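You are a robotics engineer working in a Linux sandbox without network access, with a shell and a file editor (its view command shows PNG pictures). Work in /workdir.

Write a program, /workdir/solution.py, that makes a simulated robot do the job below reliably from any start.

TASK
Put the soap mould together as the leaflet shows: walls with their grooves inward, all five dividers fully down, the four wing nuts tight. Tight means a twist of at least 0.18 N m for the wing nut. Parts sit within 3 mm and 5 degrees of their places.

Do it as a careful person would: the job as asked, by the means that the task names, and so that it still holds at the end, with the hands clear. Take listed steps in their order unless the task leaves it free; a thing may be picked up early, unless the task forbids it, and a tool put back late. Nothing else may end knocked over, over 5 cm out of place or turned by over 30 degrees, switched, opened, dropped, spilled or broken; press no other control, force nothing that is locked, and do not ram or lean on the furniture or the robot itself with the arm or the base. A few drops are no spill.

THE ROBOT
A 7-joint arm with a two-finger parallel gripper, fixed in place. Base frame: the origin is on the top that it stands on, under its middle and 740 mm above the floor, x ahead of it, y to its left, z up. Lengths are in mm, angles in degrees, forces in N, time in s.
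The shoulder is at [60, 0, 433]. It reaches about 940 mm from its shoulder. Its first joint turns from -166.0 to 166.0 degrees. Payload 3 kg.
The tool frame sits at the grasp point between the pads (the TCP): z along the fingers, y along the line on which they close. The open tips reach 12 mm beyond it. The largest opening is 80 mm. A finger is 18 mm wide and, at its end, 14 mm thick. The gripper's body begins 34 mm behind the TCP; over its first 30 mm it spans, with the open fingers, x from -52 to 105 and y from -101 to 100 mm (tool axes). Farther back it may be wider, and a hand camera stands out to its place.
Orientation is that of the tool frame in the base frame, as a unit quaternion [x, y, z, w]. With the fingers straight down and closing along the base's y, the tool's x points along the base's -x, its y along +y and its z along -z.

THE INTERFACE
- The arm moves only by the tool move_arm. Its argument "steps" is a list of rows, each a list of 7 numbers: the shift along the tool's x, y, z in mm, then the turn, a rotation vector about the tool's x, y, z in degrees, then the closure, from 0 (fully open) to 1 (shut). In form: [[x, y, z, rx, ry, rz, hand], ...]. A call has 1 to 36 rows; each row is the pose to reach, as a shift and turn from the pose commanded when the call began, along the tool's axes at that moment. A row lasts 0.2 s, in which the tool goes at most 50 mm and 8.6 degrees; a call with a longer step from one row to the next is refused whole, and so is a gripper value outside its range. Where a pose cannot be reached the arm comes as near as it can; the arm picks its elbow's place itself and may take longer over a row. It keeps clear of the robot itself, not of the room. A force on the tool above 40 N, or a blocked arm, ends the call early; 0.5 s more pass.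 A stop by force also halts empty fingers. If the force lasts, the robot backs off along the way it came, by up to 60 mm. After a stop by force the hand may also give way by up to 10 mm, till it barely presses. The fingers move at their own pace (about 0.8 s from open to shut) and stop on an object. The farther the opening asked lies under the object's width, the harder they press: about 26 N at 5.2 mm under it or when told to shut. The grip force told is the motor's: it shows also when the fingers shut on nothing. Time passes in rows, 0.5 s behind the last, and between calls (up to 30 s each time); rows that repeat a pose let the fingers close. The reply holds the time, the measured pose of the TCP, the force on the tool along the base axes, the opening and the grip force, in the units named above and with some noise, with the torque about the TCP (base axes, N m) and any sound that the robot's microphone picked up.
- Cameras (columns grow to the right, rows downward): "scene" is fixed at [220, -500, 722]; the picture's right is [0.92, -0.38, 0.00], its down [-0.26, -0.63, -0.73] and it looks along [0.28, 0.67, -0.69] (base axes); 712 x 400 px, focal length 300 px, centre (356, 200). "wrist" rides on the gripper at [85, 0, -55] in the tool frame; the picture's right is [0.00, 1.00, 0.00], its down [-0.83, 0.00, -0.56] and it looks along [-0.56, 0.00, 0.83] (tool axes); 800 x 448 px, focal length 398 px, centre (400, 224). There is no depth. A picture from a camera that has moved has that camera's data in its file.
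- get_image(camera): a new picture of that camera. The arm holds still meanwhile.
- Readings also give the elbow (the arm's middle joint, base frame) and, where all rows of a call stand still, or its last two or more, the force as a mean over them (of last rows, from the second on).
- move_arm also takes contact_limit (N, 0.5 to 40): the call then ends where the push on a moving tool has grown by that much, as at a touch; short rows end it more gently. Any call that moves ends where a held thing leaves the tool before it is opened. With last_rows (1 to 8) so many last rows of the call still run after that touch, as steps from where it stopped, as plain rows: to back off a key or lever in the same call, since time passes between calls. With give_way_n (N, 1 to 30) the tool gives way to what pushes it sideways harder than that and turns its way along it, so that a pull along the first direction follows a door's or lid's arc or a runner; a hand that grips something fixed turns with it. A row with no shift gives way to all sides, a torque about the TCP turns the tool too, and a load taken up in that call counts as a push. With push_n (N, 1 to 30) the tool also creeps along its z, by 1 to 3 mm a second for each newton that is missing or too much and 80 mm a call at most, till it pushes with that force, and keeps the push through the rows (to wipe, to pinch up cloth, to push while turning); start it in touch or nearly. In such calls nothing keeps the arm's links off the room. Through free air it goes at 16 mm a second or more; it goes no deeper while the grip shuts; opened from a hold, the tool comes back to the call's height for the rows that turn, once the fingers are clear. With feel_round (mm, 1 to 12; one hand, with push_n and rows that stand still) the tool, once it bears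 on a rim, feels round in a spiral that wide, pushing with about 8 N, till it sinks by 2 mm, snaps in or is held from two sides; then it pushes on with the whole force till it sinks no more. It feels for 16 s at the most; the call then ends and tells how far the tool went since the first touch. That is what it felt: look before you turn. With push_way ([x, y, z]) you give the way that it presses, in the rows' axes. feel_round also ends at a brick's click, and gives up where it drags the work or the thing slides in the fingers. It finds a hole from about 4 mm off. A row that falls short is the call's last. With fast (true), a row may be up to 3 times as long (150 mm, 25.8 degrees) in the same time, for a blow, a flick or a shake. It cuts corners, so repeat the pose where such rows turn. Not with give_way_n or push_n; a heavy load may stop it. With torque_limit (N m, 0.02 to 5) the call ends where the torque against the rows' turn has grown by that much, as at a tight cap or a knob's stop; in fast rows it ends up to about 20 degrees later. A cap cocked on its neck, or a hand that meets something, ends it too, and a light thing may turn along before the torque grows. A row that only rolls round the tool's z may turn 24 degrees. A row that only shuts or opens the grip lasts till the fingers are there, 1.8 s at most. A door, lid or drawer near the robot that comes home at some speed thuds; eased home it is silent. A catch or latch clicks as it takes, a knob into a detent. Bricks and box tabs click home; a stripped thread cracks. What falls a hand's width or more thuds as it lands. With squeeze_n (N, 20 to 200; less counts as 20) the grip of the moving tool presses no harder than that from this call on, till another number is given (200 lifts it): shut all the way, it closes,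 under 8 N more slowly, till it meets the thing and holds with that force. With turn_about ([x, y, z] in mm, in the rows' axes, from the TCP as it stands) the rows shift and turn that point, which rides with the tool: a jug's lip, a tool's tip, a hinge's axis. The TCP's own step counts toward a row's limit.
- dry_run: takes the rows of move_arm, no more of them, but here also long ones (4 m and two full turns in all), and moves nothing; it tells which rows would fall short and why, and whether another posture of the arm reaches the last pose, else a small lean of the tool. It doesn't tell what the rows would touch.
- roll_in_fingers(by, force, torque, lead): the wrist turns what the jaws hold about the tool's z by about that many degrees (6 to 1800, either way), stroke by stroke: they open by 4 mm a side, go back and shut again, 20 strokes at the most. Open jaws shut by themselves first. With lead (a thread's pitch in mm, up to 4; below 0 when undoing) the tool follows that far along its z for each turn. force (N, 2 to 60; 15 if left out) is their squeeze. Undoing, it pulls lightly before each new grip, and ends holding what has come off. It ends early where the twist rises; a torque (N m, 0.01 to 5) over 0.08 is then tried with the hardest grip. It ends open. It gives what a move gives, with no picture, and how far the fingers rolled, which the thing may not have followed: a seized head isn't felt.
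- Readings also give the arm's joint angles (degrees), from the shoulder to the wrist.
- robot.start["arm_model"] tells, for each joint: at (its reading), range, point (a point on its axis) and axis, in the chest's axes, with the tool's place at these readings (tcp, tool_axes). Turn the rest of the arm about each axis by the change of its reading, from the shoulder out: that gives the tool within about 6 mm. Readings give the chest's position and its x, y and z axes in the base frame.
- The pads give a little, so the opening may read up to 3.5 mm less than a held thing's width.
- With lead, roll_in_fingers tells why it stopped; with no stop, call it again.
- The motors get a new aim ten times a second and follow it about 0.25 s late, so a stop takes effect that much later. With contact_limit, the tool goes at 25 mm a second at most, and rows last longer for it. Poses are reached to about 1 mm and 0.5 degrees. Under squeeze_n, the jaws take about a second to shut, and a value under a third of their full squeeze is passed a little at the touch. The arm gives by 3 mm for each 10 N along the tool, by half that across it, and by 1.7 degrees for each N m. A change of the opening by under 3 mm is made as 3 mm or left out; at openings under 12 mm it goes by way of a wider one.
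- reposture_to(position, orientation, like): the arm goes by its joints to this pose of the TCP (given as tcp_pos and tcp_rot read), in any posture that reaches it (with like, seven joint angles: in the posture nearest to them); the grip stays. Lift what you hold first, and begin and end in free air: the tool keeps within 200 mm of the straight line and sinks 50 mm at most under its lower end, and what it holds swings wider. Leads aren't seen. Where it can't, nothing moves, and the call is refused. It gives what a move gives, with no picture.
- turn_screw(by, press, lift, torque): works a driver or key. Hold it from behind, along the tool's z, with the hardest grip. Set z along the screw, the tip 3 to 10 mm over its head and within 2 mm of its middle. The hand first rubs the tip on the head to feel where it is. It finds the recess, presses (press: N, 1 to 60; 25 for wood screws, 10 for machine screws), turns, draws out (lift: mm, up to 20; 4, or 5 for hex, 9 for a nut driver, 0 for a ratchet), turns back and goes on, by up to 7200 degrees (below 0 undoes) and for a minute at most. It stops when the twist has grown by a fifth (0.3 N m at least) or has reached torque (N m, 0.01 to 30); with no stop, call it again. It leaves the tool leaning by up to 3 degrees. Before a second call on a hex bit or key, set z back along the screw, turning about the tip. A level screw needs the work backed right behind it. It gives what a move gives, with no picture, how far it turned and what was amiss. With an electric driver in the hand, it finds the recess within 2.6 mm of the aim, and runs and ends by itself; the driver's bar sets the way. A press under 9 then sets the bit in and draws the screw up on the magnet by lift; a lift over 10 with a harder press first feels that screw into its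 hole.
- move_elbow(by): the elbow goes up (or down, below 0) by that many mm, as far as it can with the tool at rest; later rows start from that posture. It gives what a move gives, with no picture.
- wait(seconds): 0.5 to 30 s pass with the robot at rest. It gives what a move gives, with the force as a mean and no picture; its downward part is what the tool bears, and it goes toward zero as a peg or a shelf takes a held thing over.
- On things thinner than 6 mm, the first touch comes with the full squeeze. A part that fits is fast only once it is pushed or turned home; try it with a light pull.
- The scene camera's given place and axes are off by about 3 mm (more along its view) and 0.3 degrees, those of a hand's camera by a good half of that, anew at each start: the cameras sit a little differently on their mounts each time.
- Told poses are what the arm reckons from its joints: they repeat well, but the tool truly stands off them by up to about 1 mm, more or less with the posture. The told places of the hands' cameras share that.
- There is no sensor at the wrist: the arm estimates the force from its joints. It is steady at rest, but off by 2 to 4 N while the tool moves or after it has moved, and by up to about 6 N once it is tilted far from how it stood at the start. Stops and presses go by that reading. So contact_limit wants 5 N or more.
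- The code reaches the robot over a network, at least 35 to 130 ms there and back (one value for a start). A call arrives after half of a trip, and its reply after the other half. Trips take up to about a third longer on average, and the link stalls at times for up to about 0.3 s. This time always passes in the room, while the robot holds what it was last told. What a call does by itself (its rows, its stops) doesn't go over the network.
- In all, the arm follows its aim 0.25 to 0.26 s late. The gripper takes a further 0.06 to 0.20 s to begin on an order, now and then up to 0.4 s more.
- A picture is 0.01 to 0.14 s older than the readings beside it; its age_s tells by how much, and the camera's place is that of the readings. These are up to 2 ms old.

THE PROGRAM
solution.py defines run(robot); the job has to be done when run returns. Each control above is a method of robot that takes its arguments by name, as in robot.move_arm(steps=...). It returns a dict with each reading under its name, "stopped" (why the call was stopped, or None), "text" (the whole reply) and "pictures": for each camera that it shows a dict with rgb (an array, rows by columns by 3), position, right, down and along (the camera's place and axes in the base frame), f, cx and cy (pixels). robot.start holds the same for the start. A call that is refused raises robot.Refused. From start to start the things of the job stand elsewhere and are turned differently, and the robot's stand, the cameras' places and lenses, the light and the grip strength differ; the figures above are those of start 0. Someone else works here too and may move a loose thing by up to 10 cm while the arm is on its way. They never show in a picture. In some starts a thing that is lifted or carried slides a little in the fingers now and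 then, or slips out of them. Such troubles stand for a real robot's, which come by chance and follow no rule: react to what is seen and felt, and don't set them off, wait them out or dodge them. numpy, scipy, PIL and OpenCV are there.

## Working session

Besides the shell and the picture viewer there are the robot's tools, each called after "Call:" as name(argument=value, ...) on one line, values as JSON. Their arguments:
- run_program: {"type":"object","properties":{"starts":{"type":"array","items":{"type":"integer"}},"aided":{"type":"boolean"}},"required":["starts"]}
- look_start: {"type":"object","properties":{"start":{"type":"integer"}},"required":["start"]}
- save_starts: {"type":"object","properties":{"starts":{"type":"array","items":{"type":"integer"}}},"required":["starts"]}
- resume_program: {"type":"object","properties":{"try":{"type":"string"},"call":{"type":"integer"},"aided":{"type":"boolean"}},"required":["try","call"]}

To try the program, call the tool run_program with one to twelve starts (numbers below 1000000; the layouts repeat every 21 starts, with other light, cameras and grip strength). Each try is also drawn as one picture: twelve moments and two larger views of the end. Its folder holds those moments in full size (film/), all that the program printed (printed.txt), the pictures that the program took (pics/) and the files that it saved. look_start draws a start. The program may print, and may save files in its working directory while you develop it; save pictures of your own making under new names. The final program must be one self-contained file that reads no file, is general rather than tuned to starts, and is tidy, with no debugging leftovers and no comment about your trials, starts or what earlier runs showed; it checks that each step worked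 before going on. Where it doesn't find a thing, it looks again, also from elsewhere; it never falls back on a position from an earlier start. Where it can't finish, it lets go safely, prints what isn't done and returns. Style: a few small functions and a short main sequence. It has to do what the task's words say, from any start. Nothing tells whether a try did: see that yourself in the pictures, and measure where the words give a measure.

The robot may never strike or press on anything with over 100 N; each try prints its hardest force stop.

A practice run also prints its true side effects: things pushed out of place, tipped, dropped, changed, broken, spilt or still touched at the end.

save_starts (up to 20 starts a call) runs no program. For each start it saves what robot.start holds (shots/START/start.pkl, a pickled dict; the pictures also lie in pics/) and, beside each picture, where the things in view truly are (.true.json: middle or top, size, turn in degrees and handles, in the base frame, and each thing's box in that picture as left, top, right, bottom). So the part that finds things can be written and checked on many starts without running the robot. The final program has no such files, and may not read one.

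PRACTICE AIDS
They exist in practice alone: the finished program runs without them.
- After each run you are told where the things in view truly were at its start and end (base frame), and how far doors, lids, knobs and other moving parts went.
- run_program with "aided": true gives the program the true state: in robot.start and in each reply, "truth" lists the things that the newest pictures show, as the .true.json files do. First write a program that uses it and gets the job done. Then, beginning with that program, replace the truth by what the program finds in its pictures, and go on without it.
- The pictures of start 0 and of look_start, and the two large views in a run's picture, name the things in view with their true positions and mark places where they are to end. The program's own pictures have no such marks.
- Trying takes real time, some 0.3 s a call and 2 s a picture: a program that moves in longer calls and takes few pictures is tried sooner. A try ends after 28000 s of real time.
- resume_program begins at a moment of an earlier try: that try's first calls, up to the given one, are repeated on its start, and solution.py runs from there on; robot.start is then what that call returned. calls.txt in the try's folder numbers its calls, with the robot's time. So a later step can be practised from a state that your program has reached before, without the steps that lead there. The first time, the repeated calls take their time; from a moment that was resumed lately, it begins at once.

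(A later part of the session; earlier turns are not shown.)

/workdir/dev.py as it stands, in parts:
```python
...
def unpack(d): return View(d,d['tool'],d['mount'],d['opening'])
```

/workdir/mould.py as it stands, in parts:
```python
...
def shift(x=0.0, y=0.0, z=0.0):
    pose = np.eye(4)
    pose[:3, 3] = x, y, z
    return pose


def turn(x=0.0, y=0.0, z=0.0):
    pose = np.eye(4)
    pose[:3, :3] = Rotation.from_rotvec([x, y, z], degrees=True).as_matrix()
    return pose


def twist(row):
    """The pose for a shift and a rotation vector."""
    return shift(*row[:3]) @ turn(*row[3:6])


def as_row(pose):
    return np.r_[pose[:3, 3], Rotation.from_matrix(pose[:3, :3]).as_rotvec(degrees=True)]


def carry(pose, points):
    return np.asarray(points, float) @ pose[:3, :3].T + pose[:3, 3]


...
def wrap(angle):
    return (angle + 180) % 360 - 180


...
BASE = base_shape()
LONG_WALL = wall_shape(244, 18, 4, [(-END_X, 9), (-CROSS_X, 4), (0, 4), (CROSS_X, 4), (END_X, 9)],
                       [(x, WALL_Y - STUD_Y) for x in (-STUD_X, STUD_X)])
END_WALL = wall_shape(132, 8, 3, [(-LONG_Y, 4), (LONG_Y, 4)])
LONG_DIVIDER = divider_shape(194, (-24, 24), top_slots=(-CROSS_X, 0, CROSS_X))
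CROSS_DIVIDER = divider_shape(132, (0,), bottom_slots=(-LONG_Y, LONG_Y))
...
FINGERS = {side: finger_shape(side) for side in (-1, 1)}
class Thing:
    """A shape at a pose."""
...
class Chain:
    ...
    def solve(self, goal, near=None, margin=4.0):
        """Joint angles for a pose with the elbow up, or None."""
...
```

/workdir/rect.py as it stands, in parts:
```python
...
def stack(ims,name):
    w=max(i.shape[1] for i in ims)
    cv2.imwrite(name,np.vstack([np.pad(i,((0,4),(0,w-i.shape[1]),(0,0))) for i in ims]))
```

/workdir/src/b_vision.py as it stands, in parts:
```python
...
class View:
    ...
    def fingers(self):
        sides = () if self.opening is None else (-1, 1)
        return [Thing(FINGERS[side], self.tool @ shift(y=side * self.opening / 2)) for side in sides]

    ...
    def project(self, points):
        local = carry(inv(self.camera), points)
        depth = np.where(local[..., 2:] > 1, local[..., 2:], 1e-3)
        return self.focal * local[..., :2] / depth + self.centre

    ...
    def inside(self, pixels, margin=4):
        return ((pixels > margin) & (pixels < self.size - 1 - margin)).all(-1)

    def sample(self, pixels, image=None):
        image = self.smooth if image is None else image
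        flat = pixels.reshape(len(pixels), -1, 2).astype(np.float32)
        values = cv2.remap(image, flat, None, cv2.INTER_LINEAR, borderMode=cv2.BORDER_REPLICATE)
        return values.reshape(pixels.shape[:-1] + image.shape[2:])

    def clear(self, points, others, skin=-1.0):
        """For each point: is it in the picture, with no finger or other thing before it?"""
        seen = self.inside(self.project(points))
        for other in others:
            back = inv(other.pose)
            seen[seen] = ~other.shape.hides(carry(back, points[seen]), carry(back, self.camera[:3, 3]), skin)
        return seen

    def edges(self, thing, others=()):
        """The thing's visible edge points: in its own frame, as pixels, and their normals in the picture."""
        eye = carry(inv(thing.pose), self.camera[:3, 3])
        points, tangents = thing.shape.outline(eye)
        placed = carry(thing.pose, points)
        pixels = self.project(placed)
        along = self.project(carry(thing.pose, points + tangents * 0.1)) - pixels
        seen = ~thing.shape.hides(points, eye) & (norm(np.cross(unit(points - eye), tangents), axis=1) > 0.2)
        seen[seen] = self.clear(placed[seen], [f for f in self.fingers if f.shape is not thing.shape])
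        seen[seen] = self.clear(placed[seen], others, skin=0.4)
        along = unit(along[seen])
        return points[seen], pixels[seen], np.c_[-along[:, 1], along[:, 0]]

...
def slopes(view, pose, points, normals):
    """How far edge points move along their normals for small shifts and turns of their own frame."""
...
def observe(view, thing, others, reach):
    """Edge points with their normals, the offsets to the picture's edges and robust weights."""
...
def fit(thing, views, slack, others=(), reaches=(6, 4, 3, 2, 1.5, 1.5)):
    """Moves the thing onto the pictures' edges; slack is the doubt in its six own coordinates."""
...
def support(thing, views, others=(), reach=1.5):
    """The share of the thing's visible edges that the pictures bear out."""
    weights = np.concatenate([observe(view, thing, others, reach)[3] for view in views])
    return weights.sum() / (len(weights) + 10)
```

Call:
run_program(starts=[11,12,13,14,15,16,17,18,19,20], aided=true)

```text
start 11: the program ran to its end; ended at 32 s after 24 calls; force stops 0; side effects: none; picture: runs/014_start11/film.png
truly, at the start (base frame, mm): long wall middle [825.0, 225.0, 31.0], turned -90.0 degrees; end wall middle [245.0, 163.0, 31.0], turned -180.0 degrees; long wall middle [770.0, 225.0, 31.0], turned -90.0 degrees; end wall middle [245.0, 115.0, 31.0], turned -180.0 degrees; long divider middle [718.0, 225.0, 39.0], turned -90.0 degrees; long divider middle [673.0, 225.0, 39.0], turned -90.0 degrees; cross divider middle [245.0, 211.0, 39.0], turned 180.0 degrees; cross divider middle [245.0, 256.0, 39.0], turned -180.0 degrees; cross divider middle [245.0, 301.0, 39.0], turned -180.0 degrees; wing nut middle [422.0, 358.0, 14.0], turned -96.0 degrees; wing nut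 middle [479.0, 379.0, 14.0], turned 109.0 degrees; wing nut middle [608.0, 354.0, 13.0], turned 1.0 degrees; wing nut middle [298.0, 402.0, 13.0], turned -123.0 degrees; soap mould board middle [500.0, 250.0, 10.0], turned -180.0 degrees; mould base middle [500.0, 195.0, 48.0], turned 180.0 degrees; leaflet middle [542.0, -54.0, 133.0], turned -174.0 degrees
truly, at the end (base frame, mm): long wall middle [825.0, 225.0, 31.0], turned -90.0 degrees; end wall middle [245.0, 163.0, 31.0], turned -180.0 degrees; long wall middle [770.0, 225.0, 31.0], turned -90.0 degrees; end wall middle [245.0, 115.0, 31.0], turned -180.0 degrees; long divider middle [718.0, 225.0, 39.0], turned -90.0 degrees; long divider middle [673.0, 225.0, 39.0], turned -90.0 degrees; cross divider middle [245.0, 211.0, 39.0], turned 180.0 degrees; cross divider middle [245.0, 256.0, 39.0], turned -180.0 degrees; cross divider middle [245.0, 301.0, 39.0], turned -180.0 degrees; wing nut middle [422.0, 358.0, 14.0], turned -96.0 degrees; wing nut middle [479.0, 379.0, 14.0], turned 109.0 degrees; wing nut middle [608.0, 354.0, 13.0], turned 1.0 degrees; wing nut middle [298.0, 402.0, 13.0], turned -123.0 degrees; soap mould board middle [500.0, 250.0, 10.0], turned -180.0 degrees; mould base middle [500.0, 195.0, 48.0], turned 180.0 degrees; leaflet middle [542.0, -54.0, 133.0], turned -174.0 degrees

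start 12: the program ran to its end; ended at 35 s after 26 calls; force stops 0; side effects: none; picture: runs/014_start12/film.png
truly, at the start (base frame, mm): long wall middle [875.0, 175.0, 31.0], turned -90.0 degrees; end wall middle [295.0, 113.0, 31.0], turned 180.0 degrees; long wall middle [824.0, 197.0, 31.0], turned 90.0 degrees; end wall middle [295.0, 65.0, 31.0], turned 180.0 degrees; long divider middle [768.0, 175.0, 39.0], turned -90.0 degrees; long divider middle [723.0, 175.0, 39.0], turned -90.0 degrees; cross divider middle [295.0, 161.0, 39.0], turned 180.0 degrees; cross divider middle [295.0, 206.0, 39.0], turned -180.0 degrees; cross divider middle [295.0, 251.0, 39.0], turned -180.0 degrees; wing nut middle [776.0, 321.0, 14.0], turned -11.0 degrees; wing nut middle [419.0, 326.0, 14.0], turned 147.0 degrees; wing nut middle [510.0, 296.0, 13.0], turned 97.0 degrees; wing nut middle [623.0, 326.0, 13.0], turned -62.0 degrees; leaflet middle [487.0, -133.0, 133.0], turned -176.0 degrees
truly, at the end (base frame, mm): long wall middle [875.0, 175.0, 31.0], turned -90.0 degrees; end wall middle [295.0, 113.0, 31.0], turned 180.0 degrees; long wall middle [824.0, 197.0, 31.0], turned 90.0 degrees; end wall middle [295.0, 65.0, 31.0], turned 180.0 degrees; long divider middle [768.0, 175.0, 39.0], turned -90.0 degrees; long divider middle [723.0, 175.0, 39.0], turned -90.0 degrees; cross divider middle [295.0, 161.0, 39.0], turned 180.0 degrees; cross divider middle [295.0, 206.0, 39.0], turned -180.0 degrees; cross divider middle [295.0, 251.0, 39.0], turned -180.0 degrees; wing nut middle [776.0, 321.0, 14.0], turned -11.0 degrees; wing nut middle [419.0, 326.0, 14.0], turned 147.0 degrees; wing nut middle [510.0, 296.0, 13.0], turned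 97.0 degrees; wing nut middle [623.0, 326.0, 13.0], turned -62.0 degrees; soap mould board middle [550.0, 200.0, 10.0], turned -180.0 degrees; mould base middle [550.0, 145.0, 48.0], turned 180.0 degrees; leaflet middle [487.0, -133.0, 133.0], turned -176.0 degrees
repost [ 13.2  12.3 -40.1 101.7   5.1 103.   -5.3] [-23.66   9.73   0.   101.66  -0.08 102.88  -0.11]
repost [ 4.9 19.5 21.4 95.5  7.6 97.2 25.9] [23.24 18.39 -0.   95.04 12.93 98.42 21.4 ]

start 13: the program ran to its end; ended at 32 s after 24 calls; force stops 0; side effects: none; picture: runs/014_start13/film.png
truly, at the start (base frame, mm): long wall middle [857.0, 196.0, 31.0], turned -73.0 degrees; end wall middle [245.0, 163.0, 31.0], turned 180.0 degrees; long wall middle [770.0, 225.0, 31.0], turned -90.0 degrees; end wall middle [245.0, 115.0, 31.0], turned 180.0 degrees; long divider middle [718.0, 225.0, 39.0], turned -90.0 degrees; long divider middle [673.0, 225.0, 39.0], turned -90.0 degrees; cross divider middle [245.0, 211.0, 39.0], turned 180.0 degrees; cross divider middle [245.0, 256.0, 39.0], turned -180.0 degrees; cross divider middle [245.0, 301.0, 39.0], turned -180.0 degrees; wing nut middle [528.0, 344.0, 14.0], turned -94.0 degrees; wing nut middle [402.0, 388.0, 14.0], turned 80.0 degrees; wing nut middle [579.0, 397.0, 13.0], turned -43.0 degrees; wing nut middle [526.0, 392.0, 13.0], turned 177.0 degrees; soap mould board middle [500.0, 250.0, 10.0], turned -180.0 degrees; mould base middle [500.0, 195.0, 48.0], turned 180.0 degrees
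truly, at the end (base frame, mm): long wall middle [857.0, 196.0, 31.0], turned -73.0 degrees; end wall middle [245.0, 163.0, 31.0], turned 180.0 degrees; long wall middle [770.0, 225.0, 31.0], turned -90.0 degrees; end wall middle [245.0, 115.0, 31.0], turned 180.0 degrees; long divider middle [718.0, 225.0, 39.0], turned -90.0 degrees; long divider middle [673.0, 225.0, 39.0], turned -90.0 degrees; cross divider middle [245.0, 211.0, 39.0], turned 180.0 degrees; cross divider middle [245.0, 256.0, 39.0], turned -180.0 degrees; cross divider middle [245.0, 301.0, 39.0], turned -180.0 degrees; wing nut middle [528.0, 344.0, 14.0], turned -94.0 degrees; wing nut middle [402.0, 388.0, 14.0], turned 80.0 degrees; wing nut middle [579.0, 397.0, 13.0], turned -43.0 degrees; wing nut middle [526.0, 392.0, 13.0], turned 177.0 degrees; soap mould board middle [500.0, 250.0, 10.0], turned -180.0 degrees; mould base middle [500.0, 195.0, 48.0], turned 180.0 degrees; leaflet middle [452.0, -83.0, 133.0], turned 173.0 degrees

start 14: the program ran to its end; ended at 36 s after 27 calls; force stops 0; side effects: none; picture: runs/014_start14/film.png
truly, at the start (base frame, mm): long wall middle [903.0, 160.0, 31.0], turned 93.0 degrees; end wall middle [295.0, 113.0, 31.0], turned 180.0 degrees; long wall middle [839.0, 236.0, 31.0], turned 91.0 degrees; end wall middle [295.0, 65.0, 31.0], turned 180.0 degrees; long divider middle [768.0, 175.0, 39.0], turned -90.0 degrees; long divider middle [723.0, 175.0, 39.0], turned -90.0 degrees; cross divider middle [295.0, 161.0, 39.0], turned 180.0 degrees; cross divider middle [295.0, 206.0, 39.0], turned 180.0 degrees; cross divider middle [295.0, 251.0, 39.0], turned 180.0 degrees; wing nut middle [390.0, 332.0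, 14.0], turned 100.0 degrees; wing nut middle [499.0, 269.0, 14.0], turned -17.0 degrees; wing nut middle [450.0, 357.0, 12.0], turned -136.0 degrees; wing nut middle [700.0, 323.0, 13.0], turned 0.0 degrees; leaflet middle [490.0, -114.0, 133.0], turned -174.0 degrees; mould base middle [550.0, 145.0, 48.0], turned 180.0 degrees; soap mould board middle [550.0, 200.0, 10.0], turned 180.0 degrees
truly, at the end (base frame, mm): long wall middle [903.0, 160.0, 31.0], turned 93.0 degrees; end wall middle [295.0, 113.0, 31.0], turned 180.0 degrees; long wall middle [839.0, 236.0, 31.0], turned 91.0 degrees; end wall middle [295.0, 65.0, 31.0], turned 180.0 degrees; long divider middle [768.0, 175.0, 39.0], turned -90.0 degrees; long divider middle [723.0, 175.0, 39.0], turned -90.0 degrees; cross divider middle [295.0, 161.0, 39.0], turned 180.0 degrees; cross divider middle [295.0, 206.0, 39.0], turned 180.0 degrees; cross divider middle [295.0, 251.0, 39.0], turned 180.0 degrees; wing nut middle [390.0, 332.0, 14.0], turned 100.0 degrees; wing nut middle [499.0, 269.0, 14.0], turned -17.0 degrees; wing nut middle [450.0, 357.0, 12.0], turned -136.0 degrees; wing nut middle [700.0, 323.0, 13.0], turned 0.0 degrees; soap mould board middle [550.0, 200.0, 10.0], turned 180.0 degrees; mould base middle [550.0, 145.0, 48.0], turned 180.0 degrees; leaflet middle [490.0, -114.0, 133.0], turned -174.0 degrees
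repost [ 36.6  16.3 -57.6 101.7   9.1 103.5  -9.6] [-15.17   9.54   0.   101.86  -0.01 102.69  -0.09]
repost [  -8.6   31.1   30.6  120.9  -60.3   23.5 -109.6] [  21.9    26.37    0.    124.37  -31.9    13.44 -128.  ]

start 15: the program ran to its end; ended at 24 s after 21 calls; force stops 0; side effects: none; picture: runs/014_start15/film.png
truly, at the start (base frame, mm): long wall middle [614.0, -617.0, 30.0], turned -166.0 degrees; end wall middle [76.0, -270.0, 31.0], turned 135.0 degrees; long wall middle [492.0, -597.0, 31.0], turned -135.0 degrees; end wall middle [43.0, -304.0, 31.0], turned 135.0 degrees; long divider middle [455.0, -561.0, 39.0], turned -135.0 degrees; long divider middle [423.0, -529.0, 39.0], turned -135.0 degrees; cross divider middle [110.0, -236.0, 39.0], turned 135.0 degrees; cross divider middle [142.0, -204.0, 39.0], turned 135.0 degrees; cross divider middle [174.0, -172.0, 39.0], turned 135.0 degrees; wing nut middle [516.0, -416.0, 14.0], turned 132.0 degrees; wing nut middle [378.0, -251.0, 14.0], turned 41.0 degrees; wing nut middle [384.0, -302.0, 13.0], turned 177.0 degrees; wing nut middle [437.0, -333.0, 13.0], turned -144.0 degrees; mould base middle [279.0, -428.0, 48.0], turned 135.0 degrees; soap mould board middle [318.0, -389.0, 10.0], turned 135.0 degrees; leaflet middle [62.0, -676.0, 133.0], turned 138.0 degrees
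truly, at the end (base frame, mm): long wall middle [614.0, -617.0, 30.0], turned -166.0 degrees; end wall middle [76.0, -270.0, 31.0], turned 135.0 degrees; long wall middle [492.0, -597.0, 31.0], turned -135.0 degrees; end wall middle [43.0, -304.0, 31.0], turned 135.0 degrees; long divider middle [455.0, -561.0, 39.0], turned -135.0 degrees; long divider middle [423.0, -529.0, 39.0], turned -135.0 degrees; cross divider middle [110.0, -236.0, 39.0], turned 135.0 degrees; cross divider middle [142.0, -204.0, 39.0], turned 135.0 degrees; cross divider middle [174.0, -172.0, 39.0], turned 135.0 degrees; wing nut middle [516.0, -416.0, 14.0], turned 132.0 degrees; wing nut middle [378.0, -251.0, 14.0], turned 41.0 degrees; wing nut middle [384.0, -302.0, 13.0], turned 177.0 degrees; wing nut middle [437.0, -333.0, 13.0], turned -144.0 degrees; soap mould board middle [318.0, -389.0, 10.0], turned 135.0 degrees; mould base middle [279.0, -428.0, 48.0], turned 135.0 degrees; leaflet middle [62.0, -676.0, 133.0], turned 138.0 degrees
!! [ 392.14 -399.72   26.  ] 135.0 a pose is out of reach [-58.5  31.9  11.8 107.2  -8.   55.9   2.9]

start 16: the program ran to its end; ended at 30 s after 24 calls; force stops 0; side effects: none; picture: runs/014_start16/film.png
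truly, at the start (base frame, mm): long wall middle [721.0, -436.0, 31.0], turned -133.0 degrees; end wall middle [324.0, -22.0, 31.0], turned 135.0 degrees; long wall middle [739.0, -350.0, 31.0], turned -135.0 degrees; end wall middle [290.0, -56.0, 31.0], turned 135.0 degrees; long divider middle [702.0, -313.0, 39.0], turned -135.0 degrees; long divider middle [670.0, -281.0, 39.0], turned -135.0 degrees; cross divider middle [358.0, 11.0, 39.0], turned 135.0 degrees; cross divider middle [390.0, 43.0, 39.0], turned 135.0 degrees; cross divider middle [421.0, 75.0, 39.0], turned 135.0 degrees; wing nut middle [710.0, -125.0, 14.0], turned -42.0 degrees; wing nut middle [758.0, -152.0, 14.0], turned -37.0 degrees; wing nut middle [533.0, 47.0, 13.0], turned 134.0 degrees; wing nut middle [751.0, -102.0, 12.0], turned 61.0 degrees; soap mould board middle [566.0, -141.0, 10.0], turned 135.0 degrees; mould base middle [527.0, -180.0, 48.0], turned 135.0 degrees
truly, at the end (base frame, mm): long wall middle [721.0, -436.0, 31.0], turned -133.0 degrees; end wall middle [324.0, -22.0, 31.0], turned 135.0 degrees; long wall middle [739.0, -350.0, 31.0], turned -135.0 degrees; end wall middle [290.0, -56.0, 31.0], turned 135.0 degrees; long divider middle [702.0, -313.0, 39.0], turned -135.0 degrees; long divider middle [670.0, -281.0, 39.0], turned -135.0 degrees; cross divider middle [358.0, 11.0, 39.0], turned 135.0 degrees; cross divider middle [390.0, 43.0, 39.0], turned 135.0 degrees; cross divider middle [421.0, 75.0, 39.0], turned 135.0 degrees; wing nut middle [710.0, -125.0, 14.0], turned -42.0 degrees; wing nut middle [758.0, -152.0, 14.0], turned -37.0 degrees; wing nut middle [533.0, 47.0, 13.0], turned 134.0 degrees; wing nut middle [751.0, -102.0, 12.0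], turned 61.0 degrees; soap mould board middle [566.0, -141.0, 10.0], turned 135.0 degrees; mould base middle [527.0, -180.0, 48.0], turned 135.0 degrees; leaflet middle [320.0, -406.0, 133.0], turned 136.0 degrees

start 17: the program ran to its end; ended at 36 s after 25 calls; force stops 0; side effects: none; picture: runs/014_start17/film.png
truly, at the start (base frame, mm): long wall middle [899.0, 172.0, 31.0], turned 91.0 degrees; end wall middle [295.0, 113.0, 31.0], turned 180.0 degrees; long wall middle [820.0, 175.0, 31.0], turned -90.0 degrees; end wall middle [295.0, 65.0, 31.0], turned 180.0 degrees; long divider middle [768.0, 175.0, 39.0], turned -90.0 degrees; long divider middle [723.0, 175.0, 39.0], turned -90.0 degrees; cross divider middle [295.0, 161.0, 39.0], turned 180.0 degrees; cross divider middle [295.0, 206.0, 39.0], turned -180.0 degrees; cross divider middle [295.0, 251.0, 39.0], turned -180.0 degrees; wing nut middle [494.0, 289.0, 14.0], turned -55.0 degrees; wing nut middle [513.0, 356.0, 12.0], turned -106.0 degrees; wing nut middle [461.0, 355.0, 13.0], turned -56.0 degrees; wing nut middle [693.0, 300.0, 13.0], turned 88.0 degrees
truly, at the end (base frame, mm): long wall middle [899.0, 172.0, 31.0], turned 91.0 degrees; end wall middle [295.0, 113.0, 31.0], turned 180.0 degrees; long wall middle [820.0, 175.0, 31.0], turned -90.0 degrees; end wall middle [295.0, 65.0, 31.0], turned 180.0 degrees; long divider middle [768.0, 175.0, 39.0], turned -90.0 degrees; long divider middle [723.0, 175.0, 39.0], turned -90.0 degrees; cross divider middle [295.0, 161.0, 39.0], turned 180.0 degrees; cross divider middle [295.0, 206.0, 39.0], turned -180.0 degrees; cross divider middle [295.0, 251.0, 39.0], turned -180.0 degrees; wing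 nut middle [494.0, 289.0, 14.0], turned -55.0 degrees; wing nut middle [513.0, 356.0, 12.0], turned -106.0 degrees; wing nut middle [461.0, 355.0, 13.0], turned -56.0 degrees; wing nut middle [693.0, 300.0, 13.0], turned 88.0 degrees; soap mould board middle [550.0, 200.0, 10.0], turned -180.0 degrees; mould base middle [550.0, 145.0, 48.0], turned 180.0 degrees; leaflet middle [546.0, -158.0, 133.0], turned -177.0 degrees
repost [ 41.2 -15.  -21.5 135.3   6.9  90.6  20.1] [ 18.69 -13.67  -0.   134.95  10.33  91.57  15.86]

start 18: the program ran to its end; ended at 31 s after 24 calls; force stops 0; side effects: none; picture: runs/014_start18/film.png
truly, at the start (base frame, mm): long wall middle [881.0, 240.0, 31.0], turned -96.0 degrees; end wall middle [295.0, 213.0, 31.0], turned 180.0 degrees; long wall middle [806.0, 250.0, 31.0], turned -87.0 degrees; end wall middle [295.0, 165.0, 31.0], turned 180.0 degrees; long divider middle [768.0, 275.0, 39.0], turned -90.0 degrees; long divider middle [723.0, 275.0, 39.0], turned -90.0 degrees; cross divider middle [295.0, 261.0, 39.0], turned 180.0 degrees; cross divider middle [295.0, 306.0, 39.0], turned 180.0 degrees; cross divider middle [295.0, 351.0, 39.0], turned 180.0 degrees; wing nut middle [395.0, 467.0, 10.0], turned 126.0 degrees; wing nut middle [394.0, 351.0, 14.0], turned -60.0 degrees; wing nut middle [629.0, 422.0, 13.0], turned -10.0 degrees; wing nut middle [529.0, 451.0, 13.0], turned 155.0 degrees; leaflet middle [540.0, -60.0, 133.0], turned -166.0 degrees
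truly, at the end (base frame, mm): long wall middle [881.0, 240.0, 31.0], turned -96.0 degrees; end wall middle [295.0, 213.0, 31.0], turned 180.0 degrees; long wall middle [806.0, 250.0, 31.0], turned -87.0 degrees; end wall middle [295.0, 165.0, 31.0], turned 180.0 degrees; long divider middle [768.0, 275.0, 39.0], turned -90.0 degrees; long divider middle [723.0, 275.0, 39.0], turned -90.0 degrees; cross divider middle [295.0, 261.0, 39.0], turned 180.0 degrees; cross divider middle [295.0, 306.0, 39.0], turned 180.0 degrees; cross divider middle [295.0, 351.0, 39.0], turned 180.0 degrees; wing nut middle [395.0, 467.0, 10.0], turned 126.0 degrees; wing nut middle [394.0, 351.0, 14.0], turned -60.0 degrees; wing nut middle [629.0, 422.0, 13.0], turned -10.0 degrees; wing nut middle [529.0, 451.0, 13.0], turned 155.0 degrees; soap mould board middle [550.0, 300.0, 10.0], turned 180.0 degrees; mould base middle [550.0, 245.0, 48.0], turned 180.0 degrees; leaflet middle [540.0, -60.0, 133.0], turned -166.0 degrees

start 19: the program ran to its end; ended at 34 s after 26 calls; force stops 0; side effects: none; picture: runs/014_start19/film.png
truly, at the start (base frame, mm): long wall middle [919.0, -12.0, 30.0], turned -116.0 degrees; end wall middle [295.0, -87.0, 31.0], turned 180.0 degrees; long wall middle [820.0, -25.0, 31.0], turned -90.0 degrees; end wall middle [295.0, -135.0, 31.0], turned 180.0 degrees; long divider middle [768.0, -25.0, 39.0], turned -90.0 degrees; long divider middle [723.0, -25.0, 39.0], turned -90.0 degrees; cross divider middle [295.0, -39.0, 39.0], turned 180.0 degrees; cross divider middle [295.0, 6.0, 39.0], turned 180.0 degrees; cross divider middle [295.0, 51.0, 39.0], turned 180.0 degrees; wing nut middle [615.0, 116.0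, 14.0], turned 115.0 degrees; wing nut middle [711.0, 132.0, 14.0], turned 172.0 degrees; wing nut middle [543.0, 160.0, 12.0], turned -93.0 degrees; wing nut middle [529.0, 66.0, 13.0], turned -140.0 degrees; soap mould board middle [550.0, 0.0, 10.0], turned 180.0 degrees; mould base middle [550.0, -55.0, 48.0], turned 180.0 degrees
truly, at the end (base frame, mm): long wall middle [919.0, -12.0, 30.0], turned -116.0 degrees; end wall middle [295.0, -87.0, 31.0], turned 180.0 degrees; long wall middle [820.0, -25.0, 31.0], turned -90.0 degrees; end wall middle [295.0, -135.0, 31.0], turned 180.0 degrees; long divider middle [768.0, -25.0, 39.0], turned -90.0 degrees; long divider middle [723.0, -25.0, 39.0], turned -90.0 degrees; cross divider middle [295.0, -39.0, 39.0], turned 180.0 degrees; cross divider middle [295.0, 6.0, 39.0], turned 180.0 degrees; cross divider middle [295.0, 51.0, 39.0], turned 180.0 degrees; wing nut middle [615.0, 116.0, 14.0], turned 115.0 degrees; wing nut middle [711.0, 132.0, 14.0], turned 172.0 degrees; wing nut middle [543.0, 160.0, 12.0], turned -93.0 degrees; wing nut middle [529.0, 66.0, 13.0], turned -140.0 degrees; soap mould board middle [550.0, 0.0, 10.0], turned 180.0 degrees; mould base middle [550.0, -55.0, 48.0], turned 180.0 degrees; leaflet middle [503.0, -338.0, 133.0], turned -177.0 degrees
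repost [ -15.6   22.3   14.7  134.   -43.5    7.  -140.8] [   2.42   20.93   -0.01  136.67  -16.57    3.43 -161.33]
repost [ 44.5  26.1 -25.3 124.1 -28.9  48.6 -47.5] [ 19.78  23.98   0.   122.76 -40.57  54.13 -39.9 ]

start 20: the program ran to its end; ended at 33 s after 25 calls; force stops 0; side effects: none; picture: runs/014_start20/film.png
truly, at the start (base frame, mm): long wall middle [901.0, 172.0, 31.0], turned 71.0 degrees; end wall middle [295.0, 113.0, 31.0], turned 180.0 degrees; long wall middle [820.0, 175.0, 31.0], turned -90.0 degrees; end wall middle [295.0, 65.0, 31.0], turned 180.0 degrees; long divider middle [768.0, 175.0, 39.0], turned -90.0 degrees; long divider middle [723.0, 175.0, 39.0], turned -90.0 degrees; cross divider middle [295.0, 161.0, 39.0], turned 180.0 degrees; cross divider middle [295.0, 206.0, 39.0], turned -180.0 degrees; cross divider middle [295.0, 251.0, 39.0], turned -180.0 degrees; wing nut middle [414.0, 329.0, 14.0], turned 86.0 degrees; wing nut middle [332.0, 348.0, 14.0], turned -84.0 degrees; wing nut middle [754.0, 306.0, 13.0], turned 66.0 degrees; wing nut middle [656.0, 340.0, 13.0], turned -150.0 degrees; leaflet middle [499.0, -152.0, 133.0], turned 164.0 degrees; mould base middle [550.0, 145.0, 48.0], turned 180.0 degrees; soap mould board middle [550.0, 200.0, 10.0], turned -180.0 degrees
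truly, at the end (base frame, mm): long wall middle [901.0, 172.0, 31.0], turned 71.0 degrees; end wall middle [295.0, 113.0, 31.0], turned 180.0 degrees; long wall middle [820.0, 175.0, 31.0], turned -90.0 degrees; end wall middle [295.0, 65.0, 31.0], turned 180.0 degrees; long divider middle [768.0, 175.0, 39.0], turned -90.0 degrees; long divider middle [723.0, 175.0, 39.0], turned -90.0 degrees; cross divider middle [295.0, 161.0, 39.0], turned 180.0 degrees; cross divider middle [295.0, 206.0, 39.0], turned -180.0 degrees; cross divider middle [295.0, 251.0, 39.0], turned -180.0 degrees; wing nut middle [414.0, 329.0, 14.0], turned 86.0 degrees; wing nut middle [332.0, 348.0, 14.0], turned -84.0 degrees; wing nut middle [754.0, 306.0, 13.0], turned 66.0 degrees; wing nut middle [656.0, 340.0, 13.0], turned -150.0 degrees; soap mould board middle [550.0, 200.0, 10.0], turned -180.0 degrees; mould base middle [550.0, 145.0, 48.0], turned 180.0 degrees; leaflet middle [499.0, -152.0, 133.0], turned 164.0 degrees
repost [  -2.1   29.3   23.5  121.7  -55.6   20.5 -112. ] [  21.83   26.35    0.    124.56  -32.65   13.12 -127.27]
```

```bash
cd /workdir && cat > src/d_find.py <<'E'
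# ---------------------------------------------------------------- finding things

CELL = 2.0


def plan_view(views, centre, radius, height, cell=CELL):
    """Each view redrawn as a map of the given level round centre, with where it is valid."""
    steps = np.arange(-radius, radius, cell)
    grid = np.stack([*np.meshgrid(centre[0] + steps, centre[1] + steps), np.full((len(steps),) * 2, height)], -1)
    maps = []
    for view in views:
        pixels = view.project(grid).clip(-50, 5000)
        maps.append((view.sample(pixels), view.inside(pixels) & (view.sample(pixels, view.unhidden()) > 0.9)))
    return grid, maps


def edge_field(colours, faint=0.02):
    """Edges as complex numbers: the angle is twice the normal's, the size goes up to 1."""
    light = np.log(colours + 20)
    slope = (cv2.Sobel(light, -1, 1, 0) + 1j * cv2.Sobel(light, -1, 0, 1)) / 8
    return np.square(slope).sum(2) / (np.square(abs(slope)).sum(2) + 3 * faint ** 2)


def likeness(colours, hue):
    """How clearly colours have this hue (0 to 1); no hue means any colour."""
    if hue is None:
        return np.ones(colours.shape[:-1])
    chroma = colours @ np.exp(2j * np.pi * np.arange(3) / 3) / (colours.max(-1) + 10)
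    return ((abs(chroma) - 0.15) / 0.1).clip(0, 1) * ((26 - abs(wrap(np.angle(chroma, deg=True) - hue))) / 8).clip(0, 1)


def proposals(shape, rest, hue, views, centre, radius, count):
    """Poses, turned from rest about the vertical, at which the shape's top outline best matches the pictures."""
    points, tangents = carry(rest, shape.points), shape.tangents @ rest[:3, :3].T
    level = abs(tangents[:, 2]) < 0.1
    heights = points[level, 2].round()
    height = max(set(heights), key=lambda h: (heights == h).sum() + 2 * (h - heights.min()))
    top = level & (abs(points[:, 2] - height) < 1)
    middle = carry(rest, shape.middle)
    spots, normals = (points[top, :2] - middle[:2]) @ (1, 1j) / CELL, tangents[top, :2] @ (1j, -1)
    grid, maps = plan_view(views, centre, radius + 130, height)
    seen = sum(valid for _, valid in maps) + 0.3
    field = sum(edge_field(colours) * valid for colours, valid in maps) / seen
    paint = sum(likeness(colours, hue) * valid for colours, valid in maps) / seen
    layers = [cv2.GaussianBlur(part.astype(np.float32), (0, 0), 0.8) for part in (field.real, field.imag, paint)]
    best, yaws = np.zeros(seen.shape), np.zeros(seen.shape)
    for yaw in range(0, 180, 2):
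        spin, kernel = np.exp(1j * np.radians(yaw)), np.zeros((171, 171, 3), np.float32)
        at, way = spots * spin + 85.5 + 85.5j, np.square(normals * spin)
        np.add.at(kernel, (at.imag.astype(int), at.real.astype(int)), np.c_[way.real, way.imag, abs(way)] / len(at))
        real, imag, painted = (cv2.filter2D(layers[k], -1, kernel[..., k], borderType=0) for k in range(3))
        score = (real + imag) * painted
        yaws[score > best], best = yaw, np.maximum(score, best)
    best[norm(grid[..., :2] - centre[:2], axis=2) > radius] = 0
    return [shift(*grid[at][:2]) @ turn(z=yaws[at]) @ shift(*-middle[:2]) @ rest for at in peaks(best, 7, count)]


def peaks(image, apart, count):
    """The places of the highest local peaks."""
    image = image.astype(np.float32)
    found = np.argwhere((image >= cv2.dilate(image, np.ones((2 * apart + 1,) * 2))) & (image > 0.01))
    return sorted(map(tuple, found), key=lambda at: -image[at])[:count]


E
python - <<'E'
p='/workdir/src/b_vision.py'; s=open(p).read()
s=s.replace('''    def clear(self, points''','''    def unhidden(self):
        """A mask of the picture that is 0 on the fingers."""
        mask = np.ones(self.rgb.shape[:2], np.float32)
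        for finger in self.fingers:
            cv2.fillConvexPoly(mask, cv2.convexHull(self.project(carry(finger.pose, finger.shape.corners)).astype(int)), 0)
        return cv2.erode(mask, np.ones((15, 15)))

    def clear(self, points''')
open(p,'w').write(s)
E
cat >> dev.py <<'E'
def survey(s):
    D=pickle.load(open(f'/workdir/runs/0{13 if s<11 else 14}_start{s}/survey.pkl','rb'))
    return [unpack(v) for v in D['views']],unpack(D['scene']),D['B'],D['truth']
E
cat > t7.py <<'E'
from dev import *
for s in range(21):
    V,S,B,T=survey(s); t=time.time()
    P=proposals(BASE,shift(z=26),None,[V[0],S],np.array([350,0,0]),620,6); t1=time.time()-t
    out=[]
    for p in P:
        th=Thing(BASE,p); sc=fit(th,[V[0],S],(8,8,.1,.01,.01,3),reaches=(8,6,4,3,2,2)); 
        out.append('%.2f(%d)'%(support(th,[V[0],S],reach=3),norm(th.pose[:2,3]-B[:2,3])))
    print(s,'%.1f %.1f'%(t1,time.time()-t),*out)
E
python t7.py
```

```text
0 4.7 5.1 0.73(1) 0.33(27) 0.31(278) 0.25(286) 0.40(502) 0.26(57)
1 5.7 6.2 0.88(2) 0.37(296) 0.47(75) 0.39(264) 0.46(225) 0.49(220)
2 5.1 5.6 0.78(1) 0.42(19) 0.40(68) 0.31(57) 0.36(25) 0.26(391)
3 5.5 5.8 0.84(1) 0.31(541) 0.44(680) 0.42(75) 0.36(674) 0.32(274)
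4 4.8 5.2 0.87(1) 0.37(56) 0.37(125) 0.37(217) 0.29(266) 0.35(57)
5 5.7 6.1 0.70(0) 0.33(57) 0.36(228) 0.44(272) 0.45(582) 0.45(570)
6 5.6 6.0 0.83(1) 0.46(753) 0.46(749) 0.43(181) 0.42(180) 0.37(523)
7 6.1 6.6 0.73(4) 0.42(22) 0.33(61) 0.37(67) 0.34(49) 0.30(249)
8 6.0 6.5 0.84(3) 0.38(59) 0.41(72) 0.32(277) 0.49(335) 0.55(366)
9 5.9 6.4 0.62(2) 0.36(272) 0.29(23) 0.41(424) 0.30(54) 0.41(219)
10 5.7 6.2 0.71(2) 0.33(24) 0.30(59) 0.35(279) 0.33(68) 0.39(369)
11 5.9 6.4 0.84(1) 0.41(70) 0.31(41) 0.34(380) 0.32(273) 0.36(479)
12 5.6 6.0 0.76(4) 0.40(25) 0.39(73) 0.43(518) 0.37(20) 0.41(257)
13 5.5 6.0 0.78(1) 0.44(16) 0.33(57) 0.31(58) 0.39(56) 0.38(67)
14 5.3 5.7 0.65(2) 0.38(24) 0.39(274) 0.33(60) 0.38(67) 0.44(554)
15 5.0 5.4 0.84(2) 0.38(36) 0.40(77) 0.43(388) 0.36(261) 0.36(475)
16 4.0 4.4 0.69(0) 0.39(443) 0.40(640) 0.33(274) 0.36(603) 0.32(572)
17 4.4 4.8 0.67(3) 0.31(28) 0.39(245) 0.38(280) 0.30(287) 0.45(384)
18 4.2 4.6 0.73(2) 0.31(22) 0.38(26) 0.37(277) 0.28(60) 0.49(568)
19 4.0 4.3 0.77(2) 0.44(15) 0.36(57) 0.34(305) 0.34(277) 0.45(559)
20 3.9 4.2 0.87(2) 0.45(27) 0.36(56) 0.40(560) 0.40(636) 0.45(554)
```

```bash
cd /workdir && cat >> src/b_vision.py <<'E'
def calibrate(views, things, slacks, reaches=(8, 6, 4, 3, 2, 2, 1.5, 1.5)):
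    """Fits the things, the camera's mount and a small error of each view's pose together; returns the mount."""
    doubt = np.r_[3, 3, 3, 0.3, 0.3, 0.3, np.ravel(slacks), np.tile((0.3, 0.3, 0.3, 0.03, 0.03, 0.03), len(views))] + 1e-4
    moved = np.zeros(len(doubt))
    for reach in reaches:
        matrix, right = np.diag(1 / doubt ** 2), -moved / doubt ** 2
        for (i, view), (j, thing) in itertools.product(enumerate(views, len(things) + 1), enumerate(things, 1)):
            points, normals, offsets, weights = observe(view, thing, things, reach)
            rows = np.zeros((len(points), len(doubt) // 6, 6))
            rows[:, j] = slopes(view, thing.pose, points, normals)
            for k, frame in ((0, view.camera), (i, view.tool)):
                rows[:, k] = -slopes(view, frame, carry(inv(frame) @ thing.pose, points), normals)
            rows = rows.reshape(len(points), len(doubt))
            matrix, right = matrix + rows.T @ (rows * weights[:, None]), right + rows.T @ (weights * offsets)
        change = np.linalg.solve(matrix, right)
        moved += change
        steps = [twist(row) for row in change.reshape(-1, 6)]
        for thing, step in zip(things, steps[1:]):
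            thing.pose = thing.pose @ step
        for view, step in zip(views, steps[len(things) + 1:]):
            view.tool, view.mount = view.tool @ step, view.mount @ steps[0]
    return views[0].mount


E
python - <<'E'
p='/workdir/src/b_vision.py'; s=open(p).read()
s=s.replace("seen[seen] = self.clear(placed[seen], others, skin=0.4)","seen[seen] = self.clear(placed[seen], [other for other in others if other is not thing], skin=0.4)")
open(p,'w').write(s)
E
cat > t8.py <<'E'
from dev import *
def finger_offsets(V):
    out=[]
    for side in (-1,1):
        A=np.diag(1/np.array([2,2,2,1e-3,1e-3,1e-3])**2); d=np.zeros(6)
        for reach in (8,5,3,2,2):
            A=np.diag(1/np.array([2,2,2,1e-3,1e-3,1e-3])**2); b=-A@d
            for v in V:
                t=Thing(FINGERS[side],v.tool@shift(y=side*v.opening/2)@twist(d))
                pts,nm,off,w=observe(v,t,(),reach); J=slopes(v,t.pose,pts,nm); A=A+J.T@(J*w[:,None]); b=b+J.T@(w*off)
            d=d+np.linalg.solve(A,b)
        out.append(d[:3])
    return np.mean(out,0)
if __name__=='__main__':
  for s in range(21):
    V,S,B,T=survey(s); t=time.time(); m0=V[0].mount
    b=Thing(BASE,B@shift(2,-2)); m=calibrate(V,[b],[(5,5,.3,.05,.05,2)])
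    print(s,'%.1f'%(time.time()-t),as_row(inv(m0)@m),as_row(inv(B)@b.pose),'%.2f'%support(b,V),finger_offsets(V))
E
python t8.py
```

```text
0 0.4 [ 1.7  -1.11  3.23 -0.04 -0.17 -0.27] [-0.36 -0.52  0.12 -0.04  0.03 -0.06] 0.85 [0.36 0.32 0.33]
1 0.4 [-0.58  1.38 -0.25 -0.1  -0.1   0.12] [ 0.31 -0.92 -0.05 -0.05  0.   -0.08] 0.84 [0.31 0.31 0.21]
2 0.4 [-1.92  0.75  1.76  0.14  0.08 -0.03] [-0.23 -0.72  0.01 -0.05 -0.01 -0.01] 0.87 [ 0.81  0.36 -0.  ]
3 0.3 [-1.48 -0.2   0.54 -0.05 -0.04  0.22] [-0.48 -1.95  0.16 -0.09  0.03 -0.02] 0.85 [0.18 0.23 0.12]
4 0.4 [-0.2   0.61  0.    0.03  0.09  0.14] [ 0.16  1.03 -0.11 -0.01  0.02  0.13] 0.85 [ 0.61  0.34 -0.14]
5 0.3 [ 0.61 -1.03 -1.48 -0.16 -0.08  0.18] [-0.36 -0.61  0.12 -0.05  0.04  0.04] 0.84 [0.17 0.15 0.57]
6 0.3 [ 1.16  0.28  2.19  0.07 -0.1  -0.04] [-0.31 -0.01 -0.09 -0.    0.02  0.01] 0.87 [ 0.77  0.34 -0.37]
7 0.3 [-0.07  2.19  4.05  0.12 -0.05 -0.08] [ 0.02  0.23 -0.05 -0.02  0.02  0.02] 0.86 [ 0.68  0.62 -0.28]
8 0.4 [ 0.13 -1.9   0.46  0.06 -0.16  0.17] [ 0.22 -0.38 -0.02 -0.04  0.01  0.03] 0.85 [ 0.9   0.11 -0.57]
9 0.3 [ 2.32 -0.19  2.71  0.16 -0.06 -0.3 ] [ 0.03  0.19  0.06 -0.05  0.   -0.  ] 0.86 [ 0.87 -0.04  0.08]
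10 0.4 [ 1.91  0.71  1.94 -0.1  -0.26 -0.08] [ 0.08  0.65  0.13 -0.05 -0.04  0.04] 0.85 [0.39 0.02 0.62]
11 0.3 [ 0.86 -0.76  1.22 -0.   -0.14  0.21] [-0.04 -0.3  -0.04 -0.05 -0.01  0.02] 0.85 [0.42 0.16 0.04]
12 0.3 [-2.17 -2.13  1.58  0.11  0.03  0.01] [ 0.39  0.46 -0.07 -0.04 -0.02  0.03] 0.84 [ 0.4   0.16 -0.11]
13 0.3 [-1.23  0.91  4.82  0.09 -0.04  0.07] [ 0.23  0.19  0.12 -0.03 -0.01  0.03] 0.86 [0.6  0.19 0.48]
14 0.3 [-0.95 -1.9   0.4   0.08 -0.18  0.05] [ 0.33 -0.85 -0.1  -0.1   0.04 -0.05] 0.83 [ 0.33 -0.07 -0.47]
15 0.3 [ 2.1  -1.6  -0.55  0.01  0.06 -0.14] [ 0.44  0.54  0.   -0.03 -0.02  0.09] 0.86 [ 0.68  0.13 -0.2 ]
16 0.3 [-0.89 -1.95  2.22 -0.04  0.02 -0.08] [ 0.11 -0.48  0.   -0.07 -0.01 -0.02] 0.85 [ 1.26  0.17 -0.16]
17 0.4 [ 0.28  1.35  2.79 -0.   -0.04 -0.21] [ 0.46 -0.04  0.09 -0.01 -0.03  0.  ] 0.86 [ 0.6   0.14 -0.12]
18 0.3 [ 1.74 -0.27 -2.68  0.04 -0.02 -0.07] [-0.18 -0.71 -0.19 -0.08 -0.01 -0.03] 0.85 [ 0.93  0.3  -0.49]
19 0.3 [ 0.56 -1.04  3.16 -0.18  0.02 -0.02] [ 0.04 -0.2   0.28 -0.09  0.01  0.1 ] 0.85 [0.8  0.21 0.75]
20 0.4 [-0.76 -2.51 -0.96  0.03 -0.13  0.37] [ 0.08 -0.13 -0.06 -0.03 -0.01 -0.03] 0.86 [0.62 0.16 0.24]
```

```bash
cd /workdir && cat > t9.py <<'E'
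from dev import *
K=[('long wall',LONG_WALL,35,2,(250,30),230),('end wall',END_WALL,35,2,(-250,30),230),('long divider',LONG_DIVIDER,187,2,(250,30),230),('cross divider',CROSS_DIVIDER,358,3,(-250,30),230)]
for s in map(int,sys.argv[1:]):
    V,S,B,T=survey(s); b=Thing(BASE,B.copy()); calibrate(V,[b],[(5,5,.3,.05,.05,2)])
    for name,shape,hue,n,c,r in K:
        t=time.time()
        P=proposals(shape,shift(z=8),hue,V[1:5],carry(B,(0,50,0)),480,n+3); t1=time.time()-t
        tr=np.array([x['centre'] for x in T if x['name']==name]); out=[]
        for p in P:
            res=[]
            for fl in (0,180):
                th=Thing(shape,p@turn(z=fl)); sc=fit(th,V[1:5],(4,4,4,2,2,2),[b]); res.append((sc,th))
            res.sort(key=lambda r:-r[0]); th=res[0][1]
            out.append('%.2f/%.2f(%.0f)'%(res[0][0],res[1][0],norm(tr-th.middle,axis=1).min()))
        print(s,name[:6],'%.1f %.1f'%(t1,time.time()-t),*out,flush=True)
E
export OMP_NUM_THREADS=1; python t9.py 0 1 2 3 4 5 > o1.txt & python t9.py 9 12 14 15 19 20 > o2.txt; wait; cat o1.txt o2.txt
```

```text
0 long w 4.4 5.4 0.79/0.42(1) 0.64/0.49(1) 0.25/0.18(536) 0.30/0.29(201) 0.18/0.17(196)
0 end wa 4.5 5.1 0.37/0.26(524) 0.64/0.48(2) 0.65/0.52(2) 0.43/0.37(622) 0.30/0.26(122)
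0 long d 4.4 5.2 0.63/0.63(2) 0.68/0.68(2) 0.17/0.17(18) 0.23/0.23(62) 0.09/0.09(65)
0 cross  4.4 5.0 0.57/0.57(1) 0.62/0.62(0) 0.68/0.68(2) 0.24/0.24(81) 0.21/0.21(81) 0.29/0.29(78)
1 long w 4.2 5.3 0.72/0.63(2) 0.80/0.45(2) 0.48/0.46(47) 0.26/0.21(39) 0.28/0.20(545)
1 end wa 4.4 5.0 0.67/0.53(1) 0.34/0.27(526) 0.69/0.57(2) 0.32/0.27(519) 0.52/0.47(584)
1 long d 4.1 4.9 0.71/0.71(4) 0.66/0.66(2) 0.21/0.21(58) 0.15/0.15(80) 0.15/0.15(77)
1 cross  3.7 4.3 0.63/0.62(1) 0.56/0.56(1) 0.70/0.70(1) 0.24/0.24(81) 0.28/0.28(74) 0.37/0.37(79)
2 long w 3.2 4.0 0.87/0.46(1) 0.37/0.25(18) 0.32/0.22(43) 0.26/0.19(527) 0.21/0.18(161)
2 end wa 3.2 3.7 0.29/0.23(534) 0.76/0.59(1) 0.26/0.22(609) 0.23/0.19(624) 0.30/0.24(530)
2 long d 3.2 3.8 0.71/0.71(2) 0.51/0.51(6) 0.24/0.24(19) 0.15/0.15(62) 0.18/0.18(84)
2 cross  3.4 3.9 0.72/0.72(1) 0.68/0.68(1) 0.82/0.82(1) 0.27/0.26(80) 0.26/0.26(81) 0.34/0.34(81)
3 long w 3.8 4.8 0.72/0.40(2) 0.66/0.54(3) 0.20/0.17(531) 0.19/0.16(422) 0.25/0.23(226)
3 end wa 4.1 4.7 0.31/0.24(500) 0.70/0.53(3) 0.62/0.48(4) 0.46/0.44(617) 0.46/0.43(641)
3 long d 4.3 5.1 0.61/0.61(2) 0.72/0.72(3) 0.15/0.15(83) 0.14/0.14(141) 0.14/0.14(146)
3 cross  4.0 4.5 0.64/0.64(1) 0.64/0.64(2) 0.73/0.73(2) 0.33/0.32(65) 0.30/0.30(79) 0.27/0.27(74)
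4 long w 3.7 4.7 0.30/0.26(18) 0.82/0.44(2) 0.22/0.19(204) 0.20/0.20(266) 0.20/0.19(240)
4 end wa 4.0 4.5 0.30/0.22(525) 0.32/0.26(585) 0.71/0.55(1) 0.36/0.28(613) 0.69/0.55(2)
4 long d 3.8 4.5 0.69/0.69(2) 0.73/0.73(2) 0.15/0.15(79) 0.14/0.14(76) 0.14/0.14(144)
4 cross  3.8 4.3 0.68/0.68(1) 0.68/0.68(1) 0.77/0.77(1) 0.41/0.41(83) 0.27/0.26(75) 0.26/0.25(80)
5 long w 3.7 4.6 0.72/0.58(1) 0.78/0.44(1) 0.47/0.43(48) 0.46/0.41(48) 0.28/0.28(202)
5 end wa 3.5 4.1 0.31/0.25(522) 0.30/0.25(516) 0.69/0.54(2) 0.65/0.53(3) 0.50/0.49(615)
5 long d 4.2 4.9 0.64/0.64(2) 0.51/0.51(3) 0.24/0.24(19) 0.15/0.15(78) 0.15/0.15(81)
5 cross  3.7 4.2 0.65/0.65(1) 0.59/0.59(1) 0.69/0.69(1) 0.23/0.23(79) 0.36/0.36(81) 0.33/0.33(82)
9 long w 4.2 5.2 0.83/0.45(1) 0.78/0.69(1) 0.52/0.51(48) 0.10/0.07(390) 0.09/0.06(420)
9 end wa 4.3 4.9 0.30/0.22(522) 0.70/0.53(1) 0.69/0.54(2) 0.53/0.45(592) 0.59/0.42(598)
9 long d 4.4 5.2 0.74/0.74(2) 0.69/0.69(2) 0.20/0.20(21) 0.13/0.13(65) 0.15/0.15(76)
9 cross  4.5 5.1 0.68/0.68(1) 0.77/0.77(1) 0.69/0.69(1) 0.28/0.28(77) 0.24/0.24(79) 0.26/0.26(76)
12 long w 4.3 5.4 0.76/0.71(1) 0.38/0.30(20) 0.83/0.44(1) 0.51/0.51(48) 0.27/0.19(517)
12 end wa 4.5 5.0 0.35/0.25(576) 0.78/0.60(1) 0.49/0.33(575) 0.50/0.41(525) 0.73/0.58(2)
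12 long d 4.0 4.7 0.73/0.73(1) 0.77/0.77(2) 0.25/0.25(19) 0.17/0.17(80) 0.16/0.16(80)
12 cross  4.1 4.7 0.70/0.69(1) 0.69/0.69(2) 0.80/0.80(0) 0.28/0.28(80) 0.27/0.27(81) 0.28/0.28(370)
14 long w 3.7 4.6 0.77/0.67(2) 0.77/0.72(1) 0.34/0.23(30) 0.50/0.47(47) 0.50/0.46(49)
14 end wa 3.6 4.1 0.77/0.61(2) 0.69/0.56(2) 0.48/0.45(546) 0.56/0.52(603) 0.54/0.52(602)
14 long d 3.8 4.4 0.72/0.72(2) 0.69/0.69(4) 0.24/0.24(19) 0.16/0.16(65) 0.16/0.16(80)
14 cross  3.8 4.3 0.71/0.71(1) 0.79/0.79(1) 0.69/0.69(1) 0.24/0.24(80) 0.34/0.34(79) 0.42/0.42(79)
15 long w 4.1 5.1 0.26/0.21(21) 0.82/0.43(2) 0.17/0.16(58) 0.29/0.19(515) 0.28/0.20(544)
15 end wa 4.2 4.7 0.47/0.39(529) 0.76/0.57(3) 0.69/0.55(2) 0.12/0.10(639) 0.13/0.11(626)
15 long d 4.1 4.8 0.66/0.66(2) 0.72/0.72(3) 0.13/0.13(80) 0.09/0.09(133) 0.13/0.13(147)
15 cross  4.1 4.6 0.59/0.59(1) 0.67/0.67(2) 0.73/0.73(1) 0.31/0.31(81) 0.22/0.22(82) 0.27/0.27(76)
19 long w 4.0 5.1 0.28/0.21(15) 0.80/0.45(1) 0.09/0.07(391) 0.09/0.06(429) 0.11/0.08(372)
19 end wa 4.1 4.6 0.32/0.27(523) 0.33/0.26(518) 0.74/0.57(2) 0.12/0.11(629) 0.16/0.13(600)
19 long d 3.3 3.9 0.72/0.72(2) 0.60/0.60(2) 0.16/0.16(69) 0.18/0.18(80) 0.17/0.17(81)
19 cross  3.8 4.3 0.66/0.66(1) 0.68/0.68(1) 0.76/0.76(3) 0.24/0.24(81) 0.34/0.34(83) 0.41/0.41(82)
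20 long w 4.1 5.2 0.81/0.44(1) 0.75/0.66(1) 0.48/0.43(48) 0.50/0.47(48) 0.11/0.07(323)
20 end wa 3.8 4.3 0.74/0.57(1) 0.31/0.23(522) 0.32/0.24(519) 0.70/0.56(2) 0.54/0.53(610)
20 long d 3.8 4.5 0.69/0.69(2) 0.52/0.52(6) 0.23/0.23(19) 0.15/0.15(68) 0.14/0.14(80)
20 cross  3.6 4.1 0.65/0.65(1) 0.65/0.65(1) 0.77/0.77(2) 0.21/0.21(80) 0.28/0.28(76) 0.24/0.24(78)
```

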